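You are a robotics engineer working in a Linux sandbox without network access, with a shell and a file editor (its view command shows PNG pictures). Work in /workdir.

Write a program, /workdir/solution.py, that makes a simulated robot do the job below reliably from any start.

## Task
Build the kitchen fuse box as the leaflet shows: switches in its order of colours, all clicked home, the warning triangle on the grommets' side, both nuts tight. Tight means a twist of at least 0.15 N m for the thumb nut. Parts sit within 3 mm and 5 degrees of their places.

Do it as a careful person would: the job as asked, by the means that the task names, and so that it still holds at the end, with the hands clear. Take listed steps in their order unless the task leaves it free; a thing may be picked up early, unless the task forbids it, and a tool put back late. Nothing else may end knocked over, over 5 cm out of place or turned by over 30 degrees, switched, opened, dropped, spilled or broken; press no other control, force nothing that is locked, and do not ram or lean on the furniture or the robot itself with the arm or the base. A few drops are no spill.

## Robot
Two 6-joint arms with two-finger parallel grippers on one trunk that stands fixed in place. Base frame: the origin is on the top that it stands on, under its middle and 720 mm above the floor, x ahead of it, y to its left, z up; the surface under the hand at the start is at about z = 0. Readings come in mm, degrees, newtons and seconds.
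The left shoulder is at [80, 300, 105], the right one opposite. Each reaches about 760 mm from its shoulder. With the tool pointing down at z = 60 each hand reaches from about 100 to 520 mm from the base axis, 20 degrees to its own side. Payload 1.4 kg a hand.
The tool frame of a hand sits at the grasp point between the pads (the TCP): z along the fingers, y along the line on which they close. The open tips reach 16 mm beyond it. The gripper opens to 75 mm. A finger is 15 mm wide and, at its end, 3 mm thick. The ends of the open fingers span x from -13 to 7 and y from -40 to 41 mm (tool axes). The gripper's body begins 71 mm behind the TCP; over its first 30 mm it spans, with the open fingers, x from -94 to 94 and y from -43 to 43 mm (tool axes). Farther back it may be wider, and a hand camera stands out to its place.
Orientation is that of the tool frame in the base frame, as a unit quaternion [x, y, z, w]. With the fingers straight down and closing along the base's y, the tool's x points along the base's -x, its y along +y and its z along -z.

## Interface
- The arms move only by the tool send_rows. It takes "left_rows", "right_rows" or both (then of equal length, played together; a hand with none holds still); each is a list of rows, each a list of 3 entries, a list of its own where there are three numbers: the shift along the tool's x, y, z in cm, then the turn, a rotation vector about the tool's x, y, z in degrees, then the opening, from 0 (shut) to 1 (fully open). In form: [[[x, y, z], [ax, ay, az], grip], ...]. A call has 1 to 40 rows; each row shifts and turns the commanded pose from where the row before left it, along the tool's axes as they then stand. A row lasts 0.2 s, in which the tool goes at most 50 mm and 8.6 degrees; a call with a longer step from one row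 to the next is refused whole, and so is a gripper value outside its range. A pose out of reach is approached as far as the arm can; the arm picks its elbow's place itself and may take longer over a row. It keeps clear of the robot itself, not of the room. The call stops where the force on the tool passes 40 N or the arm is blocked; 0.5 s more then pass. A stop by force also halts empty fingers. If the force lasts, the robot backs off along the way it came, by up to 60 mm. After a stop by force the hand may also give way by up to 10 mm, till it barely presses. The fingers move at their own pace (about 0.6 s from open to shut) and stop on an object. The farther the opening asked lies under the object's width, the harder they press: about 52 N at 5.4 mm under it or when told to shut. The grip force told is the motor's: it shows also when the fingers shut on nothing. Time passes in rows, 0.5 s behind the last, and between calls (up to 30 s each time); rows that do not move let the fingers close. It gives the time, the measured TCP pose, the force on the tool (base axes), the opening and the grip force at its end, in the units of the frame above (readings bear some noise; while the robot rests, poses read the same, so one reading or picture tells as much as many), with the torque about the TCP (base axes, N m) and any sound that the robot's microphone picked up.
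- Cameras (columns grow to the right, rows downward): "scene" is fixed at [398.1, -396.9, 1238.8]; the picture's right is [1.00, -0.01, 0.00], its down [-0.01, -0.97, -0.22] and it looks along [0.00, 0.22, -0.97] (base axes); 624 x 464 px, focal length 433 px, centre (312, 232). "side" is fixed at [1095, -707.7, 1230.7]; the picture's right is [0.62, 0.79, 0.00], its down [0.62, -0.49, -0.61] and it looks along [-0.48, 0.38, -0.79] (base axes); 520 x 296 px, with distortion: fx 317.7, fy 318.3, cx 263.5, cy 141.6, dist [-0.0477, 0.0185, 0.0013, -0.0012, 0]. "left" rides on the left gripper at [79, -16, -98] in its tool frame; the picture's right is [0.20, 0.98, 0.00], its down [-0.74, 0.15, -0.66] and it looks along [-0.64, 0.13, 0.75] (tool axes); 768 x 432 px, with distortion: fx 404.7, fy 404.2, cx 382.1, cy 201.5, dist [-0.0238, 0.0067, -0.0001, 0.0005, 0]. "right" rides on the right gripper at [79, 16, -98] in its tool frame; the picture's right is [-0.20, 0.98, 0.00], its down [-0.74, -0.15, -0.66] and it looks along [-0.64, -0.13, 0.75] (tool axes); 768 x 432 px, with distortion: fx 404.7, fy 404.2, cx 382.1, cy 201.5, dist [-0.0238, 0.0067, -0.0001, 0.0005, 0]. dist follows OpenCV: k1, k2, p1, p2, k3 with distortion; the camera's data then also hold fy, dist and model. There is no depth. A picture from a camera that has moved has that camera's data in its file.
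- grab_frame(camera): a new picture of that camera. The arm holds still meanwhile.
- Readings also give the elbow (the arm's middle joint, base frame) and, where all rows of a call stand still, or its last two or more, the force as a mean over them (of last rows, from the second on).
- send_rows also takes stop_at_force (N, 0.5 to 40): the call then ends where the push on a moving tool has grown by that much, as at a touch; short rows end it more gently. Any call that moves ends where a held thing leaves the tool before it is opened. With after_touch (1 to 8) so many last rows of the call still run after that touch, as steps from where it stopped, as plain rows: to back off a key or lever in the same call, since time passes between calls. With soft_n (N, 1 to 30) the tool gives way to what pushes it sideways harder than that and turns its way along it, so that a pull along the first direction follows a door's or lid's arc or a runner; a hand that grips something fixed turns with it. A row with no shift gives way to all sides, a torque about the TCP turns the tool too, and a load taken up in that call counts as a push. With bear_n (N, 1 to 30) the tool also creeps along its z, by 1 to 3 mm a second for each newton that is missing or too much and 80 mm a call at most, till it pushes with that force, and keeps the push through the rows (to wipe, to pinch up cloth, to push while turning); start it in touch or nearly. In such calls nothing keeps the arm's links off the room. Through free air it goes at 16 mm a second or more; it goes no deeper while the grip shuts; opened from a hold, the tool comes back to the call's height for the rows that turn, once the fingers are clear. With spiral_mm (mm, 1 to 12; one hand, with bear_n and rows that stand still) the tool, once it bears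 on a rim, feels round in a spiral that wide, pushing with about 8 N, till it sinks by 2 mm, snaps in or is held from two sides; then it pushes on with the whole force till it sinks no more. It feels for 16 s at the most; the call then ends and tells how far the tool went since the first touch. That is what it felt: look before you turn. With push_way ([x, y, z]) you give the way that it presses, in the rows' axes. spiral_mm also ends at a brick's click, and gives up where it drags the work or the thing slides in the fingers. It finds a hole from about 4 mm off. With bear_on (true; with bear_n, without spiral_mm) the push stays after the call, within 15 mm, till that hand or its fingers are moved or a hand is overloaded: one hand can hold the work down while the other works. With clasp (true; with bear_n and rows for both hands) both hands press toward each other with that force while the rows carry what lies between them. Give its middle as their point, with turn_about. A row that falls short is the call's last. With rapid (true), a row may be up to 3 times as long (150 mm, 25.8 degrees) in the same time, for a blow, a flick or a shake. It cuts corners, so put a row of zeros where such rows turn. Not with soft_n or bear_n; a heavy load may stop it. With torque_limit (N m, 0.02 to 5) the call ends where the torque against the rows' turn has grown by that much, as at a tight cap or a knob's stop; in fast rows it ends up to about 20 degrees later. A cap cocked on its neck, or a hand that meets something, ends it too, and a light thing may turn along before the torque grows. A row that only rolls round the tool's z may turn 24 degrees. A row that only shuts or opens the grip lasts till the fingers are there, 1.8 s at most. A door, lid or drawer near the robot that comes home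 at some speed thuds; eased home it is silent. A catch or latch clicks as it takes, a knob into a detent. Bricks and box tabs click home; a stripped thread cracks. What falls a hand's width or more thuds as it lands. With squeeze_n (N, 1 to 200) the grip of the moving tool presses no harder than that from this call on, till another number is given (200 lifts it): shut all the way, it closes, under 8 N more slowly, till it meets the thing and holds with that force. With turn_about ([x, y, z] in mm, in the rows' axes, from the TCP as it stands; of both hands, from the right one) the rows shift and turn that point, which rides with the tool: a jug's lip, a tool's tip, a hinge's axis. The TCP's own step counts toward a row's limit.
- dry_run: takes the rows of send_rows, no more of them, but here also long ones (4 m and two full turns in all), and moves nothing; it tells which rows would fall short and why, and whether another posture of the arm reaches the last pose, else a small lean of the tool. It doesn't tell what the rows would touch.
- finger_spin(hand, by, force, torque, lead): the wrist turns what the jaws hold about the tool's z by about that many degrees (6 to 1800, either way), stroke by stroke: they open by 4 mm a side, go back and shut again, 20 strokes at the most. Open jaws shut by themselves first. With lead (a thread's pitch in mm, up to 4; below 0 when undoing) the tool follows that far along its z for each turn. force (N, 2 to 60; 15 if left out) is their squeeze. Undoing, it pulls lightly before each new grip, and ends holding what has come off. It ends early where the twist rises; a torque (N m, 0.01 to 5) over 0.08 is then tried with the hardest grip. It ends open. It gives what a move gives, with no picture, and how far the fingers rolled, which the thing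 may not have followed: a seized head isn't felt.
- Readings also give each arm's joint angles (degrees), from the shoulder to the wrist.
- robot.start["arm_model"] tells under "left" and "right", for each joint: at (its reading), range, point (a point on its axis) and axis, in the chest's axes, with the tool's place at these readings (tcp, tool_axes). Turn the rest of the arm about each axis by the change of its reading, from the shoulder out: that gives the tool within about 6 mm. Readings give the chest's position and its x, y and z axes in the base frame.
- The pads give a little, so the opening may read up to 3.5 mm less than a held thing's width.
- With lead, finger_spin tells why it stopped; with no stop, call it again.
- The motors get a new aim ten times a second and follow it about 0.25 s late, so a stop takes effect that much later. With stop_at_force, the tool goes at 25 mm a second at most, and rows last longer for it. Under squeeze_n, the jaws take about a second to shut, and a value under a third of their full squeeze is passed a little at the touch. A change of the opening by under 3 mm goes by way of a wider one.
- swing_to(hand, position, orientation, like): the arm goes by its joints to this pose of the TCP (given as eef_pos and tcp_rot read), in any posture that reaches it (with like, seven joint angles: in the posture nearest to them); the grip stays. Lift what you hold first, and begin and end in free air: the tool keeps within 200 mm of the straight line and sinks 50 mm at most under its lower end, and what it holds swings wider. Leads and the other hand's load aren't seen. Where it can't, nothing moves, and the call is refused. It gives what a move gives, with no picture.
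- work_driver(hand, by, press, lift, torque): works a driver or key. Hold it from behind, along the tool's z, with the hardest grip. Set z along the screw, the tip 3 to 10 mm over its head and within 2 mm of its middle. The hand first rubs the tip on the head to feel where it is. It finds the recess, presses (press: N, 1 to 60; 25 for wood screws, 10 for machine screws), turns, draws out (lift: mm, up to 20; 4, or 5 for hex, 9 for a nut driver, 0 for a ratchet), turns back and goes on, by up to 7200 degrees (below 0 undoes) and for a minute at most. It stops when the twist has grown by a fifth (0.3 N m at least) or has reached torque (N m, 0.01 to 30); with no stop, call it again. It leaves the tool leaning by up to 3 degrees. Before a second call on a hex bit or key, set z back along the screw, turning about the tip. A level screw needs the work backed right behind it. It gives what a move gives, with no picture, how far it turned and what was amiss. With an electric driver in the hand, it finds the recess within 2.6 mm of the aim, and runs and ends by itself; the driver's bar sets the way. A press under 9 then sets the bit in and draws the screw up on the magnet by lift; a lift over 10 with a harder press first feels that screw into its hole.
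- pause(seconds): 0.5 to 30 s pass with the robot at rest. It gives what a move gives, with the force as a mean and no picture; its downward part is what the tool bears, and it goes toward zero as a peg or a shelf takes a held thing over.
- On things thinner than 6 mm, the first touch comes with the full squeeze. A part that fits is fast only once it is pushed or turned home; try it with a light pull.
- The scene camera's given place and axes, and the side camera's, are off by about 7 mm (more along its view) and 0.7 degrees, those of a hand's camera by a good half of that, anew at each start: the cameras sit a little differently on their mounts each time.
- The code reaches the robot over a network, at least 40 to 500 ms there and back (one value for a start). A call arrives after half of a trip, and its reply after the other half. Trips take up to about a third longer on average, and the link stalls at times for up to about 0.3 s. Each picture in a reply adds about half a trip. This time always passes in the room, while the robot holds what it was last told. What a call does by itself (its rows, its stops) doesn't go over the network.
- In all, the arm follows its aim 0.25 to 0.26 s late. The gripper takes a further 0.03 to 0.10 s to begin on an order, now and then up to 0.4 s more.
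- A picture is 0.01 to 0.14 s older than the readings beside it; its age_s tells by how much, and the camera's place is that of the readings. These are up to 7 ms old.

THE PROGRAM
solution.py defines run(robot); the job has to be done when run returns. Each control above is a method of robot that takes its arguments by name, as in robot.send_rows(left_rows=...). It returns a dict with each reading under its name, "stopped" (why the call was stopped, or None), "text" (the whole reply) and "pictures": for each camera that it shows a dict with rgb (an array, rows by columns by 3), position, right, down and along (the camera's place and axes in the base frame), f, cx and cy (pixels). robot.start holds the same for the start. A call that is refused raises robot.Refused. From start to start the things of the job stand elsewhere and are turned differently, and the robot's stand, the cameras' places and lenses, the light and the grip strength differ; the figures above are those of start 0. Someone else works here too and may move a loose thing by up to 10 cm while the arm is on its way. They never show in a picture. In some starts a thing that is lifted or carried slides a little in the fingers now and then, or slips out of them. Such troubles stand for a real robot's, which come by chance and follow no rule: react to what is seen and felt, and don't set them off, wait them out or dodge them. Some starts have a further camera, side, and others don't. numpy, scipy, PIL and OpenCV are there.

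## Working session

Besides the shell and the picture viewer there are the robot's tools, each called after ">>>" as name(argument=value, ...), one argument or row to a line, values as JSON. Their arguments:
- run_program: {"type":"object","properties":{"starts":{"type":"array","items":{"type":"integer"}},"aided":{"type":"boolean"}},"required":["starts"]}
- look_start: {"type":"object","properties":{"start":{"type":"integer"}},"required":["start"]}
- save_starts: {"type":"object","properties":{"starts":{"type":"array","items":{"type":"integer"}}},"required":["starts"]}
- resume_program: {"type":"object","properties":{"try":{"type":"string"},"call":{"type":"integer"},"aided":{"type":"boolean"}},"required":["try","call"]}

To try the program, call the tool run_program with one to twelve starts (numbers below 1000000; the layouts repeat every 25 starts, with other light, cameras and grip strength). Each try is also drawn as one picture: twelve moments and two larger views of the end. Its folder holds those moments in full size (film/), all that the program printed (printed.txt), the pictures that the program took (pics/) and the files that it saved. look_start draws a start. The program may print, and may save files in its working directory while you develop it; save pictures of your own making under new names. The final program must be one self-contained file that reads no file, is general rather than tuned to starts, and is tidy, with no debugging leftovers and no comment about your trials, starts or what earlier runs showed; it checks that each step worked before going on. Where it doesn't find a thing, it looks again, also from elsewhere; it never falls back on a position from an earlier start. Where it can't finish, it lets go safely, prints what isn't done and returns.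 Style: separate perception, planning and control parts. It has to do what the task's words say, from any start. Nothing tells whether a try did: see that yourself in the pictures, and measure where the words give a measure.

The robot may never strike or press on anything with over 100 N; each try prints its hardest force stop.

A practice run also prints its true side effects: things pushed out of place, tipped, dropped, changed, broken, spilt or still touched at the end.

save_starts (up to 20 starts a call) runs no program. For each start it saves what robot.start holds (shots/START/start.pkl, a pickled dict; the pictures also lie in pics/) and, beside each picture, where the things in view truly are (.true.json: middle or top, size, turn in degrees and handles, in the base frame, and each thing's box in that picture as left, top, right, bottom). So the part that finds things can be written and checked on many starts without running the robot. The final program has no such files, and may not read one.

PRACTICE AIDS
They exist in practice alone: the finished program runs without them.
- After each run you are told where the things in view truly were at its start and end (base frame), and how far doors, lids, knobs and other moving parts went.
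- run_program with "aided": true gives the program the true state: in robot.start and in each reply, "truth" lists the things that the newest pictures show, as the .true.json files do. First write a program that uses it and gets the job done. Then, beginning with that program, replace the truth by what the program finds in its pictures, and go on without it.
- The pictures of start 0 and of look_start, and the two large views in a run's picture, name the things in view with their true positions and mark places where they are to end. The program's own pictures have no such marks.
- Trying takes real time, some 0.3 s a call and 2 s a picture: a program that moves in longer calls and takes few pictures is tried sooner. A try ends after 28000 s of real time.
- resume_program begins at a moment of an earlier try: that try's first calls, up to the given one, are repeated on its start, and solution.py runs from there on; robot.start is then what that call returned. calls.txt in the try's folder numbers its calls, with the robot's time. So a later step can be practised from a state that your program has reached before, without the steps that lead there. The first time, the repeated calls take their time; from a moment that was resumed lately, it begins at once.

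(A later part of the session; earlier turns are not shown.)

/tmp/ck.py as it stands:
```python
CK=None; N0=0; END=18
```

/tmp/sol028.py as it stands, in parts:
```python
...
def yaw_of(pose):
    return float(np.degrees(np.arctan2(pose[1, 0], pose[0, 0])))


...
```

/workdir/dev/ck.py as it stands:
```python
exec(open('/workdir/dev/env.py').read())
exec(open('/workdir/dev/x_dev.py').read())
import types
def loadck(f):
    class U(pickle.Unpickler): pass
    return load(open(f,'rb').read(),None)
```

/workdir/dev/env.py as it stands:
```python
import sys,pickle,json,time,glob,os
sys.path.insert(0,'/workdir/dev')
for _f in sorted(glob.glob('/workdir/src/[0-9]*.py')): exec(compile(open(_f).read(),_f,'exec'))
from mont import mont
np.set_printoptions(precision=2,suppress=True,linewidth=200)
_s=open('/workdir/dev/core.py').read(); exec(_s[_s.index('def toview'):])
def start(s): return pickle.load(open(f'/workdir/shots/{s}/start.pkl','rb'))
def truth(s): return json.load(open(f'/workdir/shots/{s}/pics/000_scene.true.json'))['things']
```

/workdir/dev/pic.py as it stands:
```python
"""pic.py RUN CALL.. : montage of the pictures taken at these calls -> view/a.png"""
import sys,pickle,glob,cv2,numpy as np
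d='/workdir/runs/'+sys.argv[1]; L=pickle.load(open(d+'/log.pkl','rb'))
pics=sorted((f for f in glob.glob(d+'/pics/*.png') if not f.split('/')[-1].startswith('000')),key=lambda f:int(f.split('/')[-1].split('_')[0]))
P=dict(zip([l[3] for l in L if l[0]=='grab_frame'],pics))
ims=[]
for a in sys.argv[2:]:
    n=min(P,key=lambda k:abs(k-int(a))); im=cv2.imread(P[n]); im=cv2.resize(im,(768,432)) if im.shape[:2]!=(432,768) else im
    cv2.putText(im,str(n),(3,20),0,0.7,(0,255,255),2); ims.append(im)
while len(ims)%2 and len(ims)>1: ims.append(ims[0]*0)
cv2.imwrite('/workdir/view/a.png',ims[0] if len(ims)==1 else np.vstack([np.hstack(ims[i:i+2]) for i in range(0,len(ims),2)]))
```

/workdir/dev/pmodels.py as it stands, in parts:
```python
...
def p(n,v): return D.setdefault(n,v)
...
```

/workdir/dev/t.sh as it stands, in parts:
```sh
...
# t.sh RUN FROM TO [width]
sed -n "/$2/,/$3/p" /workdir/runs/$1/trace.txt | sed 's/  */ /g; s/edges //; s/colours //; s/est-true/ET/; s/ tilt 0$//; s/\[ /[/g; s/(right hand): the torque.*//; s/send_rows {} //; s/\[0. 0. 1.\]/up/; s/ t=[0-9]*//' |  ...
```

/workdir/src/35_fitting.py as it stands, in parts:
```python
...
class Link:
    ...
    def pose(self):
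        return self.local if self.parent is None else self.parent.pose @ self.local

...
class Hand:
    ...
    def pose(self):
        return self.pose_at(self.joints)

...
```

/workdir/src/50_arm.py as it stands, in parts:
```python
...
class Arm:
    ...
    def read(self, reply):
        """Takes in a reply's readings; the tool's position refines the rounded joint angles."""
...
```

View /workdir/view/a.png

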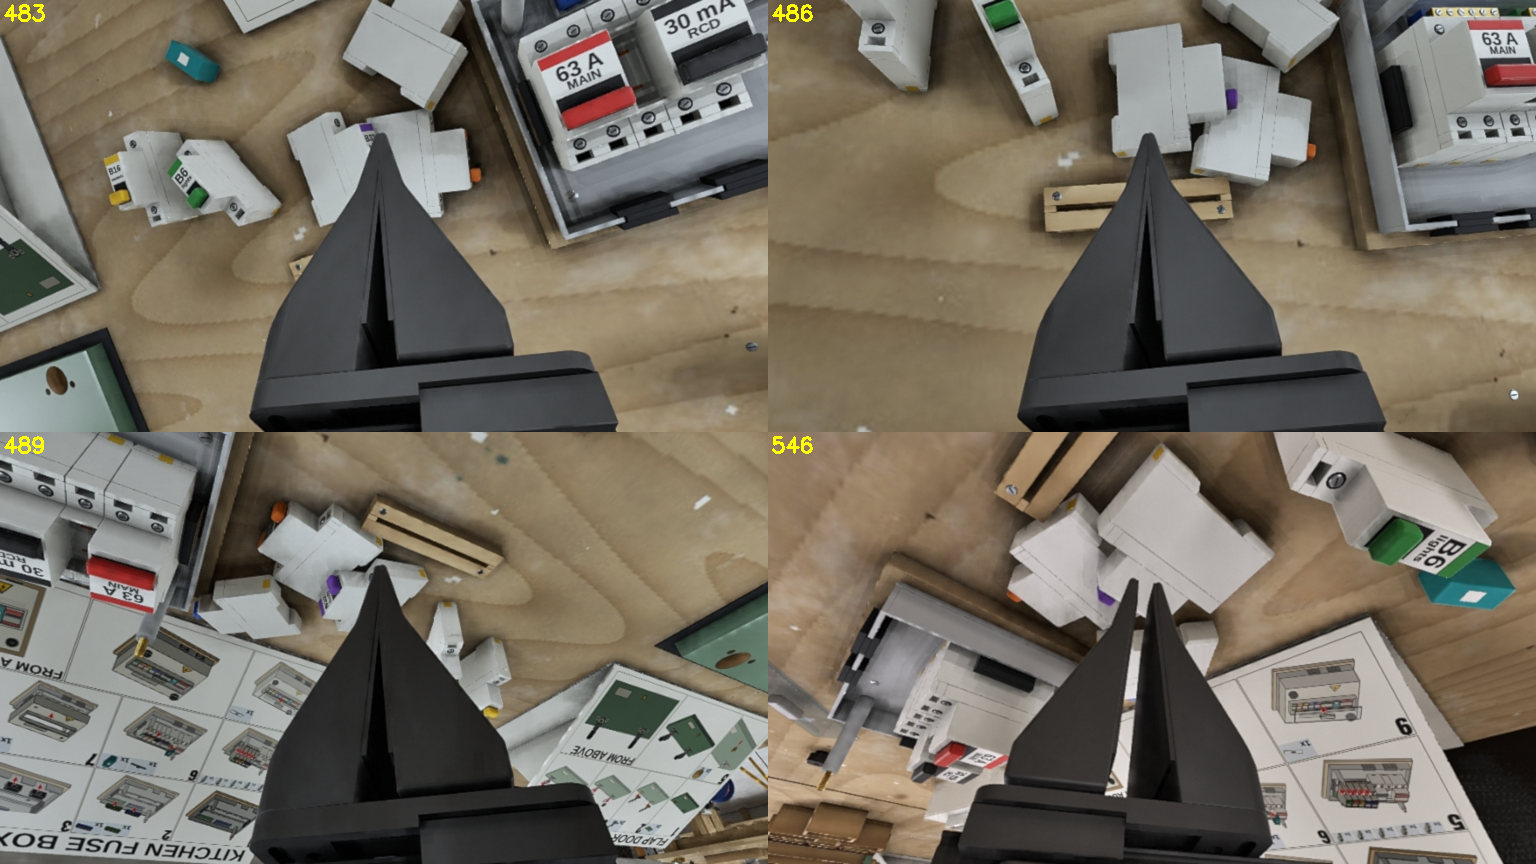

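```bash
cd /workdir; grep -n -E "orange|surve|Trying|PART|ADD|FORGET" runs/030_start24/trace.txt | sed 's/  */ /g' | cut -c1-170 | head -75
```

```text
3: [32 t=78] survey 36 ['blue neutral bar', 'green earth bar', 'cable grommet', 'red main switch', 'surge protector base']
5: [36 t=87] ADD blue neutral bar [138. 134. 11.] [0. 0. 1.] 1.48 est-true [-2. 2.4 -0.8] yaw 0.9 tilt 0
6: [36 t=87] ADD blue breaker [228. 108. 40.] [0. 0. 1.] 1.26 est-true [-1.5 3.4 -1.2] yaw 0.8 tilt 0
7: [36 t=87] ADD green breaker [319. 278. 40.] [0. 0. 1.] 1.13 est-true [-3.1 4.3 -1.2] yaw 0.2 tilt 0
8: [36 t=87] ADD green earth bar [138. 64. 11.] [0. 0. 1.] 1.06 est-true [-1.9 0.9 -0.8] yaw 0.2 tilt 0
9: [36 t=87] ADD purple breaker [300. 186. 40.] [0. 0. 1.] 1.01 est-true [-2.1 3.8 -1.2] yaw -0.1 tilt 0
10: [36 t=87] ADD busbar comb [ -4. 120. 5.] [0. 1. 0.] 1.42 est-true [-3.1 1.2 -0.2] yaw 0.4 tilt 90
11: [36 t=87] ADD comb holder [225. 174. 6.] [0. 0. 1.] 1.02 
13: [39 t=124] ADD yellow breaker [195. 317. 40.] [0. 0. 1.] 1.35 est-true [-3.1 2.4 -1.2] yaw -0.7 tilt 0
14: [39 t=124] ADD red main switch [363. 389. 40.] [0. 0. 1.] 1.32 est-true [-0.6 2.2 -1.2] yaw 0.3 tilt 0
15: [39 t=124] ADD surge protector base [225. 54. 28.] [0. 0. 1.] 0.96 est-true [-1.2 0.1 -0.5] yaw 0.6 tilt 0
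18: [47 t=166] ADD cable grommet [ 377. -427. 10.] [0. 0. 1.] 1.24 est-true [-0.7 -0.5 0.2] yaw -0.4 tilt 0
20: [50 t=180] ADD fuse box cover [ 540. -377. 34.] [0. 0. 1.] 1.24 est-true [-3.1 2.6 -0.2] yaw 0.4 tilt 0
24: [61 t=222] ADD surge cartridge [507. 269. 12.] [0. 0. 1.] 1.33 est-true [-1.8 1.3 0.1] yaw -0.3 tilt 0
25: [61 t=222] ADD black leakage switch [501. 348. 40.] [0. 0. 1.] 1.41 est-true [-1.5 1.7 -1.2] yaw 0.4 tilt 0
29: [73 t=281] ADD cable grommet [ 108. -109. 10.] [0. 0. 1.] 1.30 est-true [-2.7 0.1 0.2] yaw -0.1 tilt 0
31: [76 t=292] ADD thumb nut [ 150. -174. 8.] [0. 0. 1.] 1.16 
33: [79 t=309] ADD thumb nut [ 122. -495. 8.] [0. 0. 1.] 1.23 
35: [82 t=318] ADD clear window [ 247. -314. 6.] [0. 0. 1.] 1.20 est-true [ 1.8 -0.4 -2.5] yaw 0.0 tilt 0
58: [155 t=538] surveyed, missing ['orange breaker'] wall 1462 robot 376
59: PART blue neutral bar [139. 132. 11.] 1.48 True est-true [-1.5 -0.4 -0.6] yaw 0.6 tilt 0
60: PART blue breaker [228. 105. 40.] 1.32 True est-true [-1.4 0.5 -1.1] yaw 0.6 tilt 0
61: PART green breaker [320. 274. 40.] 1.33 True est-true [-2.2 0.2 -1.1] yaw 0.0 tilt 0
62: PART green earth bar [139. 63. 11.] 1.31 True est-true [-1.3 -0.5 -0.7] yaw 0.0 tilt 0
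63: PART purple breaker [300. 182. 40.] 1.19 True est-true [-1.9 0. -1.1] yaw -0.3 tilt 0
64: PART busbar comb [ -3. 118. 5.] 1.42 True est-true [-2.1 -0.6 -0.4] yaw 0.3 tilt 90
65: PART comb holder [226. 170. 5.] 1.24 True 
66: PART yellow breaker [195. 316. 40.] 1.39 True est-true [-2.8 0.5 -1.2] yaw -0.2 tilt 0
67: PART red main switch [362. 387. 40.] 1.32 True est-true [-2.1 0.5 -1.3] yaw 0.4 tilt 0
68: PART surge protector base [225. 54. 29.] 1.20 True est-true [-1.2 0.2 -0.4] yaw 0.6 tilt 0
69: PART cable grommet [ 378. -423. 10.] 1.25 True est-true [ 0.4 2.8 -0.1] yaw 0.2 tilt 0
70: PART fuse box cover [ 543. -378. 34.] 1.42 True est-true [-0. 2.5 -0.1] yaw 0.4 tilt 0
71: PART surge cartridge [507. 269. 12.] 1.52 True est-true [-1.6 1.4 0. ] yaw -0.2 tilt 0
72: PART black leakage switch [501. 348. 40.] 1.48 True est-true [-1.8 1.7 -1.2] yaw 0.7 tilt 0
73: PART cable grommet [ 110. -110. 10.] 1.30 True est-true [-1.1 -0.6 0.2] yaw -0.0 tilt 0
74: PART thumb nut [ 150. -175. 8.] 1.22 True 
75: PART thumb nut [ 125. -493. 8.] 1.31 True 
76: PART clear window [ 243. -312. 8.] 1.31 True est-true [-2.4 1.7 -1.2] yaw -0.1 tilt 0
82: [161 t=554] FORGET green breaker [320. 274. 40.] 1.33
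98: [186 t=607] survey 5 ['orange breaker', 'green breaker']
100: [191 t=615] ADD green breaker [320. 274. 40.] [0. 0. 1.] 1.18 est-true [-2.4 0.2 -1.2] yaw -0.0 tilt 0
105: [205 t=660] surveyed, missing ['orange breaker'] wall 1652 robot 470
146:Trying again, as the green earth bar does not go in.
290:Trying again, as stopped in row 9 (left hand): the held thing left the tool; the commanded pose is now the measured one.
291: [552 t=1430] FORGET yellow breaker [215. 314. 191.] 1.39
292: [552 t=1430] survey 20 ['yellow breaker']
306: [597 t=1555] ADD yellow breaker [256. 343. 9.] [1. 0. 0.] 1.09 est-true [-1.9 0.8 -0.3] yaw -39.5 tilt 90
308: [600 t=1563] surveyed, missing ['orange breaker'] wall 2874 robot 1267
327:Trying again, as stopped in row 9 (right hand): the held thing left the tool; the commanded pose is now the measured one.
328: [636 t=1662] FORGET yellow breaker [119. 4. 132.] 1.30
329: [636 t=1662] survey 20 ['yellow breaker']
336: [659 t=1725] ADD yellow breaker [139. 92. 9.] [1. 0. 0.] 1.13 est-true [-1.4 0.2 -0.3] yaw 25.4 tilt 90
338: [662 t=1738] surveyed, missing ['orange breaker'] wall 3071 robot 1407
355:[695 t=1820] === seat 10 orange breaker wall 3167 robot 1488
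356: [695 t=1820] survey 20 ['orange breaker']
378: [769 t=2016] surveyed, missing ['orange breaker'] wall 3396 robot 1675
379:Trying again, as the orange breaker is not to be found.
380: [769 t=2016] survey 20 ['orange breaker']
392: [812 t=2140] FORGET fuse box cover [ 541. -379. 34.] 1.42
394: [815 t=2146] ADD fuse box cover [ 541. -379. 34.] [0. 0. 1.] 1.19 est-true [-1.8 1.1 -0.2] yaw 0.4 tilt 0
403: [841 t=2210] surveyed, missing ['orange breaker'] wall 3626 robot 1867
404:Trying again, as the orange breaker is not to be found.
405: [841 t=2210] survey 20 ['orange breaker']
428: [917 t=2417] surveyed, missing ['orange breaker'] wall 3871 robot 2081
429:Trying again, as the orange breaker is not to be found.
430: [917 t=2417] survey 20 ['orange breaker']
455: [988 t=2609] surveyed, missing ['orange breaker'] wall 4099 robot 2274
456:Trying again, as the orange breaker is not to be found.
457: [988 t=2609] survey 20 ['orange breaker']
479: [1062 t=2809] surveyed, missing ['orange breaker'] wall 4329 robot 2462
480:Trying again, as the orange breaker is not to be found.
481: [1062 t=2809] survey 20 ['orange breaker']
504: [1134 t=3017] surveyed, missing ['orange breaker'] wall 4523 robot 2606
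505:Trying again, as the orange breaker is not to be found.
506: [1134 t=3017] survey 20 ['orange breaker']
```

```bash
cd /workdir; export OMP_NUM_THREADS=1 OPENBLAS_NUM_THREADS=1; sed -n '3,58p' runs/030_start24/trace.txt | grep target | sed 's/  */ /g; s/ t=[0-9]*//; s/target//' | tr '\n' ' '; grep stands runs/030_start24/trace.txt; python dev/pic.py 030_start24 36 39 699 702; cat src/30_views.py
```

```text
 [33]  [215. 127. 15.]  [36]  [238. 177. 15.]  [39]  [134. 101. 15.]  [42]  [ 524. -335. 15.]  [47]  [ 562. -392. 15.]  [50]  [ 497. -413. 15.]  [53]  [ 439. -421. 15.]  [56]  [490. 337. 15.]  [61]  [486. 329. 15.]  [64]  [ -7. 125. 15.]  [68]  [ 86. -147. 15.]  [73]  [ 110. -119. 15.]  [76]  [ 48. -481. 15.]  [79]  [ 136. -503. 15.]  [82]  [ 232. -346. 15.]  [85]  [ 570. -318. 15.]  [88]  [ 550. -324. 15.]  [91]  [623. 242. 15.]  [96]  [360. 525. 15.]  [99]  [-32. 404. 15.]  [102]  [ 75. 528. 15.]  [105]  [-84. 491. 15.]  [108]  [348. 521. 15.]  [111]  [638. 190. 15.]  [114]  [641. 175. 15.]  [117]  [ -64. -644. 15.]  [122]  [ 284. -645. 15.]  [125]  [ 412. -654. 15.]  [128]  [ 432. -653. 15.]  [131]  [ -39. -176. 15.]  [134]  [-72. 8. 15.]  [137]  [196. 557. 15.]  [142]  [515. 532. 15.]  [145]  [402. 519. 15.]  [148]  [-36. 321. 15.]  [151]  [-89. 221. 15.]   stands [array([370., -16.])] fences 35

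# ======================================================================================================
# Perception: pictures and the evidence in them
# ======================================================================================================


def tone(rgb):
    """Log brightness and two opponent colour values."""
    rgb = np.asarray(rgb, np.float32)
    level = rgb.mean(-1) + 8
    red, green, blue = rgb[..., 0], rgb[..., 1], rgb[..., 2]
    return np.stack([np.log(level), (red - green) / level, ((red + green) / 2 - blue) / level], -1)


def leeway(tones):
    """How much more than usual the brightness of tones may vary: a strong colour is told by its hue."""
    return np.maximum(np.linalg.norm(tones[..., 1:], axis=-1) - 0.45, 0)


def sheen(colour, normal, rays):
    """How much lighter than usual faces may look: dark ones that face up mirror the room when seen at a slant."""
    return (colour.max(-1) < 100) * (normal[..., 2] > 0.8) * 2.2 * np.maximum(0.8 + (normal * rays).sum(-1), 0)


def colour_misfit(seen, expected, lighter=0.0):
    """Squared, normalised distance between tones, with room for shade and for being so much lighter."""
    strength = np.linalg.norm(expected[..., 1:], axis=-1)
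    along = expected[..., 1:] / (strength[..., None] + 1e-6)
    change = seen[..., 1:] - expected[..., 1:]
    radial = (change * along).sum(-1)
    across = (change ** 2).sum(-1) - radial ** 2
    light = seen[..., 0] - expected[..., 0]
    return ((radial / (0.08 + 0.22 * strength)) ** 2 + across / (0.07 + 0.08 * strength) ** 2
            + (light / (np.where(light < 0, 0.5, 0.35 + lighter) + leeway(expected))) ** 2)


class View:
    """One picture with its lens, its camera's pose and its colours balanced."""

    def __init__(self, picture, gains=None):
        self.pose = frame([picture[k] for k in ('right', 'down', 'along')], picture['position'])
        self.focal = np.array([picture['f'], picture.get('fy', picture['f'])], float)
        self.centre = np.array([picture['cx'], picture['cy']], float)
        self.dist = np.array(picture.get('dist', [0] * 5), float)
        raw = np.asarray(picture['rgb'], np.float32)
        self.size = np.array(raw.shape[1::-1])
        self.gains = wood_gains(raw, gains)
        self.camera = None
        self.rgb = raw * self.gains.astype(np.float32)

    def pixels(self, points):
        """Pixel places of points given in the camera's frame."""
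        depth = np.maximum(points[..., 2], 1.0)
        x, y = points[..., 0] / depth, points[..., 1] / depth
        k1, k2, p1, p2 = self.dist[:4]
        r2 = np.minimum(x * x + y * y, 3.0)
        radial = 1 + r2 * (k1 + k2 * r2)
        bent = [x * radial + 2 * p1 * x * y + p2 * (r2 + 2 * x * x), y * radial + p1 * (r2 + 2 * y * y) + 2 * p2 * x * y]
        return np.stack(bent, -1) * self.focal + self.centre

    def project(self, points):
        return self.pixels(apply(inverse(self.pose), points))

    def rays(self, pixels):
        matrix = np.array([[self.focal[0], 0, self.centre[0]], [0, self.focal[1], self.centre[1]], [0, 0, 1]])
        flat = cv2.undistortPoints(np.array(pixels, float).reshape(-1, 1, 2), matrix, self.dist).reshape(-1, 2)
        return unit(np.c_[flat, np.ones(len(flat))]) @ self.pose[:3, :3].T

    def on_level(self, pixels, height):
        """Where the rays through the pixels meet a level plane."""
        rays = self.rays(pixels)
        return self.pose[:3, 3] + rays * (height - self.pose[2, 3]) / np.minimum(rays[:, 2:], -0.02)

    def inside(self, pixels, margin=2):
        return ((pixels >= margin) & (pixels <= self.size - 1 - margin)).all(-1)

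    def sample(self, pixels):
        """Colours at an array of rows by columns of pixel places."""
        return cv2.remap(self.rgb, pixels.astype(np.float32), None, cv2.INTER_LINEAR, borderMode=cv2.BORDER_REPLICATE)

    def bareness(self):
        """For each pixel, the distance to the nearest one that does not show the bare table."""
        tones = tone(cv2.blur(self.rgb, (2, 2)))
        rivals = np.max([likeness(tones, colour) for colour in (WHITE, GREY, SLATE, BRASS, YELLOW, ORANGE)], 0)
        return cv2.distanceTransform((likeness(tones, WOOD) > np.maximum(rivals, 0.2)).astype(np.uint8), cv2.DIST_L2, 3)


def wood_gains(rgb, before):
    """Factors for the colour channels that give the table its usual colour.

    A camera's exposure changes from picture to picture, but not its cast: that is kept from before where little wood shows.
    """
    colours = cv2.blur(rgb, (5, 5))[::4, ::4].reshape(-1, 3)
    balance = np.ones(3) if before is None else before / before.mean()
    light, red, yellow = tone(colours * balance).T
    wooden = (red > 0.1) & (red < 0.45) & (yellow > 0.17) & (yellow < (0.65 if before is None else 0.5)) & (light > 3.8)
    if wooden.sum() < (50 if before is None else 700):
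        return np.ones(3) if before is None else before
    gains, kept = np.array(WOOD) / np.median(colours[wooden], 0), 0 if before is None else 3000 / (3000 + wooden.sum())
    return (1 - kept) * gains + kept * balance * gains.mean()


def cast(things, origin, rays):
    """Distance, colour, face normal and index of the thing that each ray meets; the table is index -1. Glass tints what is behind it."""
    depth = np.where(rays[:, 2] < -1e-3, -(origin[2] + 8) / np.minimum(rays[:, 2], -1e-3), 1e5)
    colour = np.tile(np.array(WOOD, float), (len(rays), 1))
    normal = np.tile([0.0, 0.0, 1.0], (len(rays), 1))
    owner = np.full(len(rays), -1)
    for index, thing in enumerate(things):
        offset = thing.middle - origin
        which = np.flatnonzero(offset @ offset - np.maximum(rays @ offset, 0) ** 2 < thing.shape.radius ** 2)
        if not len(which):
            continue
        reach, face = thing.shape.cast(apply(inverse(thing.pose), origin), rays[which] @ thing.pose[:3, :3])
        hit = reach < depth[which]
        which, face = which[hit], face[hit]
        depth[which], colour[which], owner[which] = reach[hit], thing.shape.colours[face], index
        normal[which] = thing.shape.normals[face] @ thing.pose[:3, :3].T
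    clear = (colour == GLASS).all(1)
    if clear.any():
        behind = cast([thing for thing in things if thing is not things[owner[clear][0]]], origin, rays[clear])
        colour[clear] = np.rint(shaded(*behind[1:3]) * GLASS / WOOD)
    return depth, colour, normal, owner


def upper_points(thing):
    """Some points on the upper half of a thing."""
    points = apply(thing.pose, thing.shape.skin)
    points = points[points[:, 2] >= np.median(points[:, 2])]
    return points[::len(points) // 40 + 1]


def in_sight(lens, camera, screens, points):
    """Which of the points a camera at a pose would see."""
    local = apply(inverse(camera), points)
    seen = (local[:, 2] > 40) & lens.inside(lens.pixels(local), 12)
    if seen.any():
        offsets = points[seen] - camera[:3, 3]
        seen[seen] = cast(screens, camera[:3, 3], unit(offsets))[0] > np.linalg.norm(offsets, axis=1) - 2
    return seen


def shaded(colour, normal):
    return colour * ([0.78, 0.75, 0.72] + np.abs(normal[:, 2:]) * [0.22, 0.25, 0.28])


class Outline:
    """The visible edge points of a thing, and how well the picture fits each at offsets across the edge."""

    def __init__(self, view, thing, others, reach, limit=450):
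        origin = view.pose[:3, 3]
        points, directions, first, second, smooth = thing.shape.edges
        toward = apply(inverse(thing.pose), origin) - points
        facing = np.array([(first * toward).sum(1) > 0, (second * toward).sum(1) > 0])
        keep = np.where(smooth, facing[0] != facing[1], facing.any(0))
        placed = apply(thing.pose, points)
        directions = directions @ thing.pose[:3, :3].T
        rays = unit(placed - origin)
        sideways = np.cross(rays, directions)
        keep &= view.inside(view.project(placed), 4) & (rays @ view.pose[:3, 2] > 0.3)
        keep &= np.linalg.norm(sideways, axis=1) > 0.25
        index = np.flatnonzero(keep)
        if len(index) > 2 * limit:
            index = index[np.linspace(0, len(index) - 1, 2 * limit).astype(int)]
        rays, sideways = rays[index], unit(sideways[index]) / view.focal[0]
        distance = np.linalg.norm(placed[index] - origin, axis=1)
        fan = np.concatenate([unit(rays + k * sideways) for k in (0, -1.3, 1.3, -3.5, 3.5)])
        depth, colour, normal, owner = (a.reshape(5, len(index), *a.shape[1:]) for a in cast([thing] + others, origin, fan))
        jump = np.abs(depth[1] - depth[2]) > 5 * distance / view.focal[0] + 4
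        contrast = np.abs(colour[1] - colour[2]).max(1) > 15
        crease = (normal[1] * normal[2]).sum(1) < 0.8
        covered = ((owner > 0) & (depth < distance - 8)).any(0)
        keep = (depth[0] > distance - 0.4) & ~covered & (jump | contrast | crease) & (owner[1:3] == 0).any(0)
        self.index = index[keep]
        self.points = points[self.index]
        self.weight = np.where(contrast, 1.0, 0.4)[keep]
        self.sides = [tone(shaded(colour[k][keep], normal[k][keep])) for k in (1, 2)]
        self.sheens = sheen(colour[1:3], normal[1:3], rays)[:, keep]
        self.pixels = view.project(placed[self.index])
        tangent = unit(view.project(placed[self.index] + 0.1 * directions[self.index]) - self.pixels)
        self.normals = np.c_[-tangent[:, 1], tangent[:, 0]]
        beside = view.project(origin + 100 * (rays + sideways)[keep]) - self.pixels
        self.normals *= np.sign((self.normals * beside).sum(1))[:, None]
        self.reach = int(reach)
        if len(self.index):
            self._measure(view, tangent)

    def __len__(self):
        return len(self.index)

    def _measure(self, view, tangent):
        offsets = np.arange(-self.reach - 3, self.reach + 4)
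        line = self.pixels[:, None] + offsets[None, :, None] * self.normals[:, None]
        profile = sum(view.sample(line + k * tangent[:, None]) for k in (-1.5, 0, 1.5)) / 3
        slope = np.linalg.norm(profile[:, 3:-1] - profile[:, 1:-3], axis=2)
        left, here, right = slope[:, :-2], slope[:, 1:-1], slope[:, 2:]
        before, after = tone(profile[:, 1:-5]), tone(profile[:, 5:-1])
        strength = here / (profile[:, 3:-3].mean(2) + 60)
        fit = strength ** 2 / (strength ** 2 + 0.1 ** 2)
        for seen, expected, lighter in zip((before, after), self.sides, self.sheens):
            fit *= 0.25 + 0.75 * np.exp(-colour_misfit(seen, expected[:, None], lighter[:, None]) / 6)
        step = (after - before) - (self.sides[1] - self.sides[0])[:, None]
        room = [0.3, 0.1, 0.15] + 0.45 * np.abs(self.sides[1] - self.sides[0])
        room[:, 0] += np.maximum(*map(leeway, self.sides)) + self.sheens.max(0)
        fit *= 0.1 + 0.9 * np.exp(-((step / room[:, None]) ** 2).sum(2) / 2)
        peak = (here >= left) & (here > right) & view.inside(line[:, 3:-3])
        self.fit = np.where(peak, fit, 0)
        self.offsets = offsets[3:-3] + np.clip(0.5 * (right - left) / np.maximum(2 * here - left - right, 1e-6), -0.5, 0.5)

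    def misses(self, view, pose):
        """How far the edge points lie along their normals from where they were, given a pose in the camera's frame."""
        return ((view.pixels(apply(pose, self.points)) - self.pixels) * self.normals).sum(1)

    def slopes(self, view, pose):
        """Change of those offsets with a twist of the thing in its own frame."""
        seen = apply(pose, self.points)
        pull = self.normals * view.focal / seen[:, 2:]
        pull = np.c_[pull, -(pull * seen[:, :2]).sum(1) / seen[:, 2]] @ pose[:3, :3]
        return np.c_[pull, np.cross(self.points, pull)]

    def match(self, misses, spread):
        """For each point the way to the edge that fits best, and the trust in it."""
        way = self.offsets - misses[:, None]
        chance = self.fit * np.exp(-0.5 * (way / spread) ** 2)
        best = chance.argmax(1)
        rows = np.arange(len(best))
        top = chance[rows, best]
        return way[rows, best], self.weight * top / (chance.sum(1) + 0.15)

    def support(self, misses, spread=1.2):
        """Share of the outline that the picture bears out."""
        chance = (self.fit * np.exp(-0.5 * ((self.offsets - misses[:, None]) / spread) ** 2)).max(1)
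        return float(self.weight @ np.minimum(chance / 0.4, 1) / self.weight.sum())


def likeness(tones, colour):
    """How much tones look like a colour, from 0 to 1."""
    return np.exp(-colour_misfit(tones, tone(np.array(colour) * [0.9, 0.88, 0.87])) / 4)


def painted(shape, labels, eye, places, size):
    """A picture of a shape's solids, each with its label, where its corners show at the places; -1 elsewhere.

    The eye's place in the shape's frame tells which solids lie in front.
    """
    canvas = np.full(size[::-1], -1, np.int16)
    corners = np.split(np.rint(places * 8).astype(np.int32), np.cumsum([len(solid.corners) for solid in shape.solids])[:-1])
    apart = np.maximum(np.maximum(shape.bounds[:, 0] - eye, eye - shape.bounds[:, 1]), 0)
    for index in np.argsort(-(apart @ [1e-3, 1e-3, 1])):
        cv2.fillConvexPoly(canvas, cv2.convexHull(corners[index]), int(labels[index]), shift=3)
    return canvas


def template_search(view, shape, rests, centre, radius, screens, count=4):
    """Poses on the table near a centre at which the shape's colours fit the picture best, as (score, pose).

    The rests are the poses about the origin to try; the screens are things that may hide the shape.
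    The radius may differ between x and y.
    """
    origin = view.pose[:3, 3]
    poses = shift(*centre) @ np.array(rests)
    corners = apply(poses, shape.corners)
    level = float(corners[..., 2].min() + corners[..., 2].max()) / 2
    pitch = max(shape.radius / 22, np.linalg.norm(np.r_[centre, level] - origin) / view.focal[0])
    shadows = origin[:2] + (corners - origin)[..., :2] * (level - origin[2]) / np.minimum(corners[..., 2:] - origin[2], -20) - centre
    shadows = np.clip(shadows, *both(3 * shape.radius)) / pitch
    lows, highs = np.floor(shadows.min(1)).astype(int) - 4, np.ceil(shadows.max(1)).astype(int) + 5
    span = (np.ones(2) * radius / pitch).astype(int) + 1
    first, last = lows.min(0) - span, highs.max(0) + span
    ground = np.stack(np.meshgrid(*(middle + pitch * np.arange(*ends) for middle, *ends in zip(centre, first, last)), [level]), -1)[:, :, 0]
    pixels = view.project(ground)
    tones = tone(view.sample(pixels))
    depth, _, _, owner = cast(screens, origin, unit(ground[::2, ::2] - origin).reshape(-1, 3))
    hidden = ((owner >= 0) & (depth < np.linalg.norm(ground[::2, ::2] - origin, axis=2).ravel())).reshape(ground[::2, ::2].shape[:2])
    hidden = hidden.repeat(2, 0).repeat(2, 1)[:ground.shape[0], :ground.shape[1]]
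    shown = view.inside(pixels) & ~hidden & ((ground - origin) @ view.pose[:3, 2] > 20)
    colours, labels = np.unique([solid.colour for solid in shape.solids], axis=0, return_inverse=True)
    wood = likeness(tones, WOOD)
    maps = [np.where(shown, like / (like + wood + 0.03), 0.3).astype(np.float32) for like in (likeness(tones, colour) for colour in colours)]
    results = []
    for pose, shadow, low, high in zip(poses, shadows, lows, highs):
        label = painted(shape, labels, apply(inverse(pose), origin), shadow - low, high - low)
        areas = np.bincount(label[label >= 0], minlength=len(colours))
        body = (label >= 0).astype(np.uint8)
        ring = (cv2.dilate(body, np.ones((7, 7))) - body).astype(np.float32)
        shares = np.sqrt(areas) / np.sqrt(areas).sum()
        window = tuple(slice(start, end) for start, end in zip(low - span - first, high + span - first))[::-1]
        score = 0
        for index in np.flatnonzero(areas):
            mask = ((label == index) * shares[index] / areas[index]).astype(np.float32)
            if index == areas.argmax():
                mask -= 0.4 * ring / ring.sum()
            score = score + cv2.matchTemplate(maps[index][window], mask, cv2.TM_CCORR)
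        row, column = np.unravel_index(score.argmax(), score.shape)
        results.append((float(score.max()), shift(*((column, row) - span) * pitch) @ pose))
    best = []
    for score, pose in sorted(results, key=lambda result: -result[0]):
        if len(best) < count and all(gap(pose, other)[0] > shape.radius / 4 or gap(pose, other)[1] > 16 for _, other in best):
            best.append((score, pose))
    return best
```

View /workdir/view/a.png

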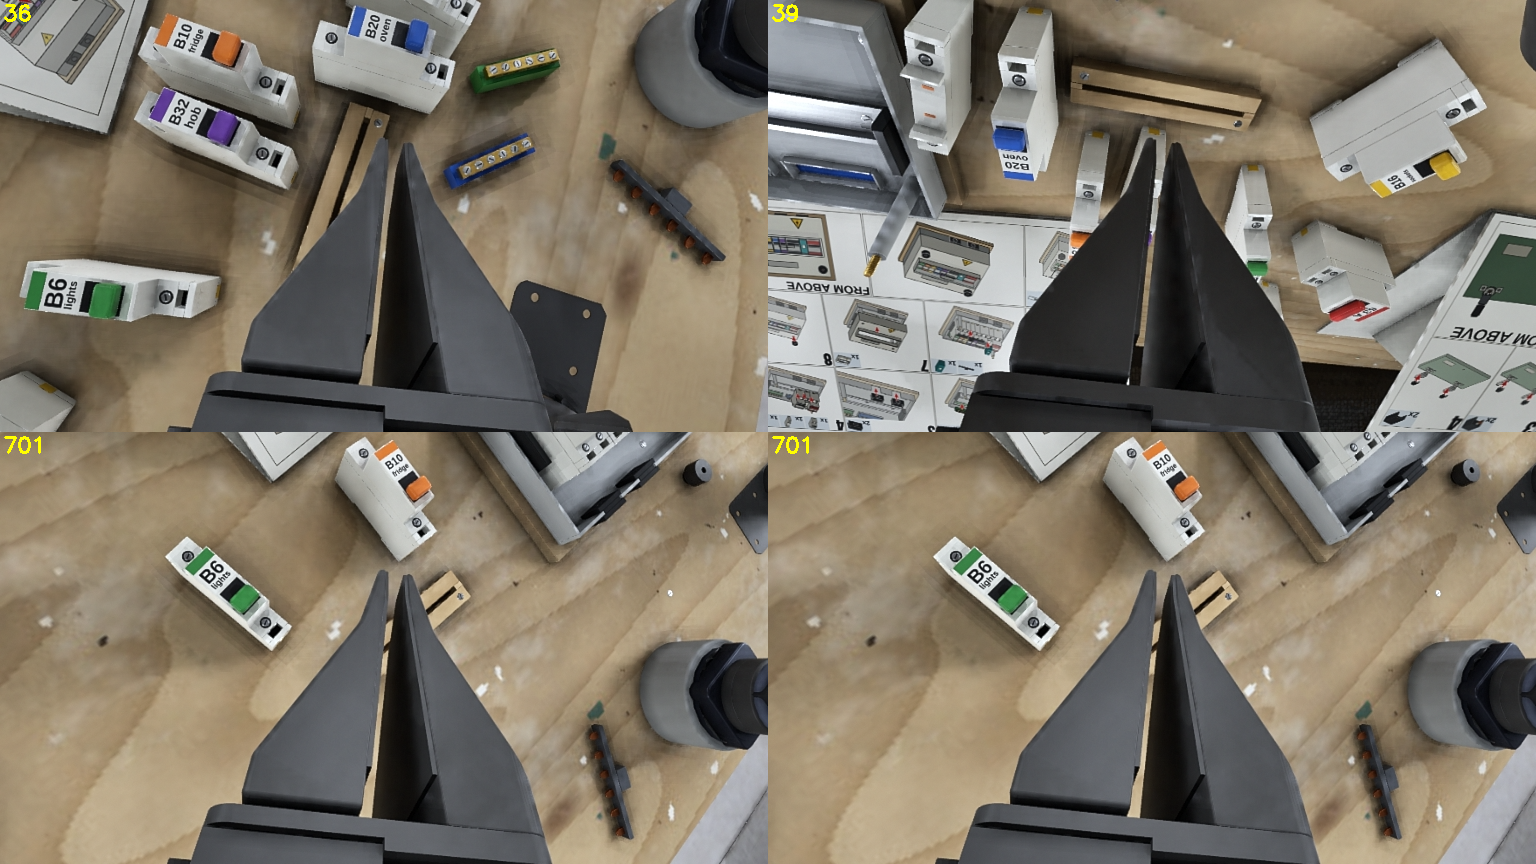

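```bash
cd /workdir; export OMP_NUM_THREADS=1 OPENBLAS_NUM_THREADS=1; cat > /tmp/a.py <<'E'
exec(open('/workdir/dev/ck.py').read())
for f in sorted(glob.glob('runs/029_*/ck_0_*.bin')+glob.glob('runs/030_*/ck_0_*.bin')):
    job=loadck(f); w=job.world
    print(f[5:17],w.box.pose[:2,3].round(),[((t.pose[:2,3]-w.box.pose[:2,3]).round(),round(yaw_of(t.pose)),t.pose[2,3].round()) for t in w.scenery],[(p.pose[:2,3]-w.box.pose[:2,3]).round() for p in w.parts if not p.kind.grasps])
E
python /tmp/a.py; grep -n "def toview" -A40 dev/core.py | head -60; cat dev/cs.py
```

```text
029_start0/c [ 328. -183.] [(array([136.,  51.]), -89, np.float64(-0.0))] [array([-54., 265.])]
029_start10/ [ 325. -181.] [(array([142.,  74.]), -89, np.float64(-0.0))] []
029_start11/ [328. 125.] [(array([119.,  43.]), -92, np.float64(-0.0))] [array([-51., 264.])]
029_start12/ [331.  19.] [(array([106.,  61.]), -93, np.float64(-0.0))] [array([-51., 264.])]
029_start19/ [323. 222.] [(array([167.,  71.]), -89, np.float64(0.0))] []
029_start2/c [ 328. -180.] [(array([154.,  59.]), -90, np.float64(0.0))] [array([-67., 265.])]
029_start20/ [280. 163.] [(array([133.,  82.]), -92, np.float64(0.0))] [array([-51., 265.])]
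029_start3/c [330. 214.] [(array([146.,  58.]), -90, np.float64(-0.0))] [array([-49., 266.])]
029_start4/c [324. -81.] [(array([138.,  39.]), -85, np.float64(-0.0)), (array([ 14., 761.]), -91, np.float64(-0.0))] []
029_start5/c [ 284. -178.] [(array([159.,  60.]), -89, np.float64(0.0))] [array([-52., 265.])]
029_start6/c [ 326. -131.] [(array([151.,  29.]), -91, np.float64(0.0)), (array([ 16., 771.]), -90, np.float64(0.0))] [array([-66., 264.])]
029_start8/c [325. 224.] [(array([118.,  30.]), -85, np.float64(-0.0))] [array([-54., 264.])]
030_start13/ [ 324. -183.] [(array([135.,  53.]), -85, np.float64(0.0))] []
030_start14/ [325. 213.] [(array([121.,  29.]), -86, np.float64(-0.0))] [array([-52., 265.])]
030_start15/ [ 325. -181.] [(array([116.,  79.]), -96, np.float64(-0.0))] [array([-54., 264.])]
030_start16/ [324. 220.] [(array([153.,  69.]), -92, np.float64(0.0))] []
030_start17/ [328.  17.] [(array([122.,  41.]), -93, np.float64(-0.0))] [array([-51., 267.])]
030_start18/ [323. 120.] [(array([160.,  92.]), -91, np.float64(0.0))] [array([-53., 273.])]
030_start21/ [328. 117.] [(array([96., 39.]), -86, np.float64(-0.0))] [array([-54., 264.])]
030_start22/ [ 331. -185.] [(array([131.,  88.]), -84, np.float64(0.0))] [array([-54., 263.])]
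030_start23/ [ 327. -182.] [(array([120.,  81.]), -82, np.float64(0.0))] [array([-55., 264.])]
030_start24/ [279. -80.] [(array([91., 64.]), -83, np.float64(-0.0))] [array([-53., 250.])]
030_start7/c [ 327. -180.] [(array([143.,  57.]), -89, np.float64(0.0)), (array([133.,  56.]), -90, np.float64(0.0))] [array([-51., 265.])]
030_start9/c [ 332. -181.] [(array([160.,  65.]), -91, np.float64(0.0))] [array([-53., 266.])]
8:def toview(f):
9-    c=f['true']
10-    return View(dict(position=c.c,right=c.R[0],down=c.R[1],along=c.R[2],f=c.K[0,0],fy=c.K[1,1],cx=c.K[0,2],cy=c.K[1,2],dist=c.d,rgb=f['rgb']))
11-def overlay(view,thing,others,n=400,pad=10,flip=True,o=None):
12-    o=o or Outline(view,thing,others,3)
13-    if not len(o): return np.zeros((n,n,3),np.uint8)
14-    lo,hi=o.pixels.min(0)-pad,o.pixels.max(0)+pad; s=n/(hi-lo).max(); c=(lo+hi)/2
15-    s=-s if flip else s
16-    M=np.array([[s,0,n/2-s*c[0]],[0,s,n/2-s*c[1]]])
17-    im=np.clip(cv2.warpAffine(view.rgb,M,(n,n),flags=cv2.INTER_CUBIC),0,255).astype(np.uint8)[:,:,::-1].copy()
18-    w,t=o.match(np.zeros(len(o)),1.2)
19-    for q,nn,tt,ww in zip((o.pixels-c)*s+n/2,o.normals,t/o.weight,o.weight):
20-        d=np.array([nn[1],-nn[0]])*1.5
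21-        cv2.line(im,tuple(((q-d)*16).astype(int)),tuple(((q+d)*16).astype(int)),(0,255,0) if tt>0.4 else (255,0,255),1,cv2.LINE_AA,4)
22-    return im
import sys; ARGS=sys.argv[1:]; sys.argv=sys.argv[:1]; exec(open('/workdir/dev/ck.py').read())
KINDS={k.name:k for k in dict.fromkeys(s.kind for s in leaflet_seats())}; KINDS['comb holder']=KINDS['busbar comb'].holder
SH={n:k.shape for n,k in KINDS.items()}; SH['box']=base_shape(); STAND=stand_shape()
def cases(pat='*',test=lambda c:True):
    C=[]
    for f in sorted(glob.glob(f'/tmp/cases/{pat}.pkl')):
        for c in pickle.load(open(f,'rb')):
            c['run']=os.path.basename(f)[:-4].replace('_start','.')
            if test(c): C.append(c)
    return C
def scene(c):
    v=View(dict(c['lens'],rgb=cv2.imread(c['file'])[:,:,::-1]),c['gains']); v.pose=c['pose']
    oth=[Thing(hand_shape(round(a,1)),p) for a,p in c['hands']]+[Thing(SH[n],p) for n,p in c['parts']]+([Thing(SH['box'],c['box'])] if c['name']!='box' else [])+[Thing(STAND,p) for p in c['scenery']]
    return v,oth
def refit(c,shape=None):
    v,oth=scene(c); shape=shape or SH[c['name']]
    f=align(v,Thing(shape,c['thing']),oth,c['prior'],np.zeros(6) if c['guess'] is None else to_twist(inverse(c['thing'])@c['guess']))
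    return f,v,Thing(shape,c['thing']@from_twist(f.twist)),oth
def sheet(C,out='view/a.png',n=250,cols=6,shape=None,pad=15):
    ims=[]
    for c in C:
        f,v,t,oth=refit(c,shape and shape(c)); im=overlay(v,t,oth,n,pad); cv2.putText(im,f"{c['run']} {c['n']} e{f.support:.2f} c{f.cover:.2f}",(3,14),0,0.45,(0,255,255),1); ims.append(im)
    cv2.imwrite(out,mont(ims,cols))
```

```bash
cd /workdir; export OMP_NUM_THREADS=1 OPENBLAS_NUM_THREADS=1; sed -n 1,222p src/35_fitting.py
```

```text
# ======================================================================================================
# Perception: fitting shapes to pictures
# ======================================================================================================


class Fit:
    """A thing's pose as a picture shows it: the twist from the expected pose, and how sure that is."""

    def __init__(self, twist, information, support, cover, size):
        self.twist, self.information, self.support, self.cover, self.size = twist, information, support, cover, size

    @property
    def score(self):
        return self.support + self.cover

    @property
    def good(self):
        return self.size >= 20 and self.support > 0.27 and self.cover > 0.5 and self.score > 0.93

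    def __repr__(self):
        return f'edges {self.support:.2f} of {self.size}, colours {self.cover:.2f}'


NO_FIT = Fit(np.zeros(6), np.zeros((6, 6)), 0.0, 0.0, 0)


def pixel_grid(view, thing, count):
    """About so many pixel places, in rows and columns, over where a thing shows."""
    pixels = view.project(apply(thing.pose, thing.shape.corners))
    low = np.clip(pixels.min(0), 2, view.size - 5)
    high = np.clip(pixels.max(0), low + 1, view.size - 3)
    step = max(1.0, np.sqrt(np.prod(high - low) / count))
    return np.stack(np.meshgrid(np.arange(low[0], high[0], step), np.arange(low[1], high[1], step)), -1)


def colour_cover(view, thing, others):
    """Share of the thing's visible faces that show its colours, small faces counting for more."""
    grid = pixel_grid(view, thing, 1500)
    rays = view.rays(grid)
    _, colour, normal, owner = cast([thing] + others, view.pose[:3, 3], rays)
    own = owner == 0
    if own.sum() < 10:
        return 0.0
    seen = tone(view.sample(grid)).reshape(-1, 3)[own]
    misfit = colour_misfit(seen, tone(shaded(colour[own], normal[own])), sheen(colour, normal, rays)[own])
    agrees = np.exp(-(misfit / 10) ** 2) * np.where(colour_misfit(seen, tone(WOOD)) + 1 < misfit, 0.2, 1)
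    labels = np.unique(colour[own], axis=0, return_inverse=True)[1]
    weights = np.bincount(labels)[labels] ** -0.5
    return float(weights @ agrees / weights.sum())


def preference(view, thing, rival, others):
    """How much better a thing suits the picture than a rival does, from -1 to 1, where their colours differ."""
    grid = pixel_grid(view, thing, 6000)
    seen, rays = tone(view.sample(grid)).reshape(-1, 3), view.rays(grid)
    first, second = (cast([candidate] + others, view.pose[:3, 3], rays) for candidate in (thing, rival))
    differ = np.abs(first[1] - second[1]).max(1) > 40
    misfits = [np.minimum(colour_misfit(seen[differ], tone(shaded(colour[differ], normal[differ]))), 4) for _, colour, normal, _ in (first, second)]
    return float((misfits[1] - misfits[0]).sum() / 4 / (differ.sum() + 20))


def descend(view, outline, relative, twist, stiffness, spreads):
    """Gauss-Newton steps toward the edges in the picture, held back by a prior on the twist."""
    worth = 40 / (40 + len(outline)) / 0.5 ** 2
    for spread in spreads:
        pose = relative @ from_twist(twist)
        way, trust = outline.match(outline.misses(view, pose), spread)
        slopes = outline.slopes(view, pose)
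        weighted = slopes * (trust * worth / spread ** 2)[:, None]
        information = weighted.T @ slopes
        twist = twist + np.linalg.solve(information + stiffness, weighted.T @ way - stiffness @ twist)
    return twist, information


def align(view, thing, others, prior, guess=np.zeros(6), within=14.0):
    """Fits a thing to a picture. The prior is the covariance of its twist; within bounds the search round the guess, in pixels."""
    relative = inverse(view.pose) @ thing.pose
    stiffness = np.linalg.inv(prior)
    guessed = Thing(thing.shape, thing.pose @ from_twist(guess))
    outline = Outline(view, guessed, others, 4, 120)
    if len(outline) < 10:
        return NO_FIT
    slopes = outline.slopes(view, relative)
    search = np.linalg.inv(stiffness + slopes.T @ slopes / len(outline) / within ** 2)
    blur = float(np.sqrt(np.mean(((slopes @ search) * slopes).sum(1))))
    twist = guess
    if blur > 0.8:
        outline = Outline(view, guessed, others, min(3 * blur + 4, 36), 150)
        slopes = outline.slopes(view, relative)
        coarse = float(np.clip(blur / 3, 1.2, 3))
        kernel = np.exp(-0.5 * ((outline.offsets[:, None] - np.arange(-outline.reach, outline.reach + 1)[:, None]) / coarse) ** 2)
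        table = np.minimum((outline.fit[:, None] * kernel).max(2), 0.5) * outline.weight[:, None]
        table[:, [0, -1]] = 0
        draws = np.random.default_rng(0).normal(size=(3000, 6)) * np.linspace(0, 1.5, 3000)[:, None]
        twists = draws @ np.linalg.cholesky(search).T
        misses = twists @ slopes.T
        cells = np.clip(np.rint(misses).astype(int) + outline.reach, 0, 2 * outline.reach)
        scores = table[np.arange(len(outline)), cells].sum(1) / outline.weight.sum() - 0.001 * (draws ** 2).sum(1)
        results = []
        for _ in range(5):
            best = scores.argmax()
            scores[np.sqrt(((misses - misses[best]) ** 2).mean(1)) < coarse] = -1
            twist = descend(view, outline, relative, guess + twists[best], stiffness, coarse * np.array([1.3, 1, 1, 0.7]))[0]
            twist = descend(view, outline, relative, twist, stiffness, (1.2, 1))[0]
            support = outline.support(outline.misses(view, relative @ from_twist(twist)))
            results.append((support - 0.004 * twist @ stiffness @ twist, twist))
        twist = max(results, key=lambda result: result[0])[1]
    outline = Outline(view, Thing(thing.shape, thing.pose @ from_twist(twist)), others, 5)
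    if len(outline) < 10:
        return NO_FIT
    twist, information = descend(view, outline, relative, twist, stiffness, (1.6, 1.2, 1, 1))
    support = outline.support(outline.misses(view, relative @ from_twist(twist)))
    cover = colour_cover(view, Thing(thing.shape, thing.pose @ from_twist(twist)), others)
    return Fit(twist, information, support, cover, len(outline))


def spreads(across, up, tilt, yaw):
    """Standard deviations of a twist, from mm and degrees."""
    return np.r_[across, across, up, np.radians([tilt, tilt, yaw])]


def covariance(spread, axes=np.eye(4)):
    """Covariance of a twist in a thing's frame, from standard deviations about a pose that is given in that frame."""
    return adjoint(axes) @ np.diag(np.square(spread)) @ adjoint(axes).T


class Belief:
    """Joint uncertainty of all estimates: a Kalman filter over blocks of six numbers.

    Each block has an owner with a method correct(change) that holds the estimate itself.
    """

    def __init__(self):
        self.covariance = np.zeros((0, 0))
        self.slots = {}

    def reset(self, owner, spread):
        """Makes the owner's error independent of all others."""
        if owner not in self.slots:
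            self.slots[owner] = slice(len(self.covariance), len(self.covariance) + 6)
            self.covariance = np.pad(self.covariance, (0, 6))
        self.fade(owner, np.zeros(6))
        self.loosen(owner, spread)

    def remove(self, owner):
        self.covariance = np.delete(np.delete(self.covariance, self.slots[owner], 0), self.slots.pop(owner), 1)
        self.slots = {other: slice(6 * index, 6 * index + 6) for index, other in enumerate(self.slots)}

    def fade(self, owner, factors):
        slot = self.slots[owner]
        self.covariance[slot] *= factors[:, None]
        self.covariance[:, slot] *= factors

    def loosen(self, owner, spread):
        """Adds a covariance matrix, or independent standard deviations."""
        slot = self.slots[owner]
        self.covariance[slot, slot] += spread if np.ndim(spread) == 2 else np.diag(np.square(spread))

    def matrix(self, terms):
        result = np.zeros((6, len(self.covariance)))
        for owner, factor in terms:
            result[:, self.slots[owner]] += factor
        return result

    def spread(self, terms):
        """Covariance of a sum of (owner, matrix) terms."""
        matrix = self.matrix(terms)
        return matrix @ self.covariance @ matrix.T

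    def rewrite(self, owner, terms):
        """Makes the owner's error the given sum of errors, as when a part changes hands."""
        change = np.eye(len(self.covariance))
        change[self.slots[owner]] = self.matrix(terms)
        self.covariance = change @ self.covariance @ change.T

    def update(self, terms, prior, fit):
        """Takes in a fit of the twist that the terms describe."""
        link = self.covariance @ self.matrix(terms).T
        change = link @ np.linalg.solve(prior, fit.twist)
        self.covariance -= link @ fit.information @ np.linalg.solve(np.eye(6) + prior @ fit.information, link.T)
        self.covariance = (self.covariance + self.covariance.T) / 2
        for owner, slot in self.slots.items():
            owner.correct(change[slot])


class Numbers:
    """Six estimated numbers."""

    def __init__(self, belief, spread, value=0.0):
        self.value = np.zeros(6) + value
        belief.reset(self, np.array(spread, float))

    def correct(self, change):
        self.value += change


class Link:
    """An estimated pose, relative to the room, to a hand or to another link."""

    def __init__(self, belief, local, spread, parent=None):
        self.local, self.parent = local, parent
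        belief.reset(self, spread)

    def correct(self, change):
        self.local = self.local @ from_twist(change)

    @property
    def pose(self):
        return self.local if self.parent is None else self.parent.pose @ self.local

    def terms(self):
        """The error of the pose, as a twist in its own frame, in terms of the estimates' errors."""
        inherited = [] if self.parent is None else carried(self.parent.terms(), self.local)
        return inherited + [(self, np.eye(6))]


def carried(terms, relative, sign=1):
    """The same twist, in a frame that lies at a relative pose."""
    return [(owner, sign * adjoint(inverse(relative)) @ factor) for owner, factor in terms]
```

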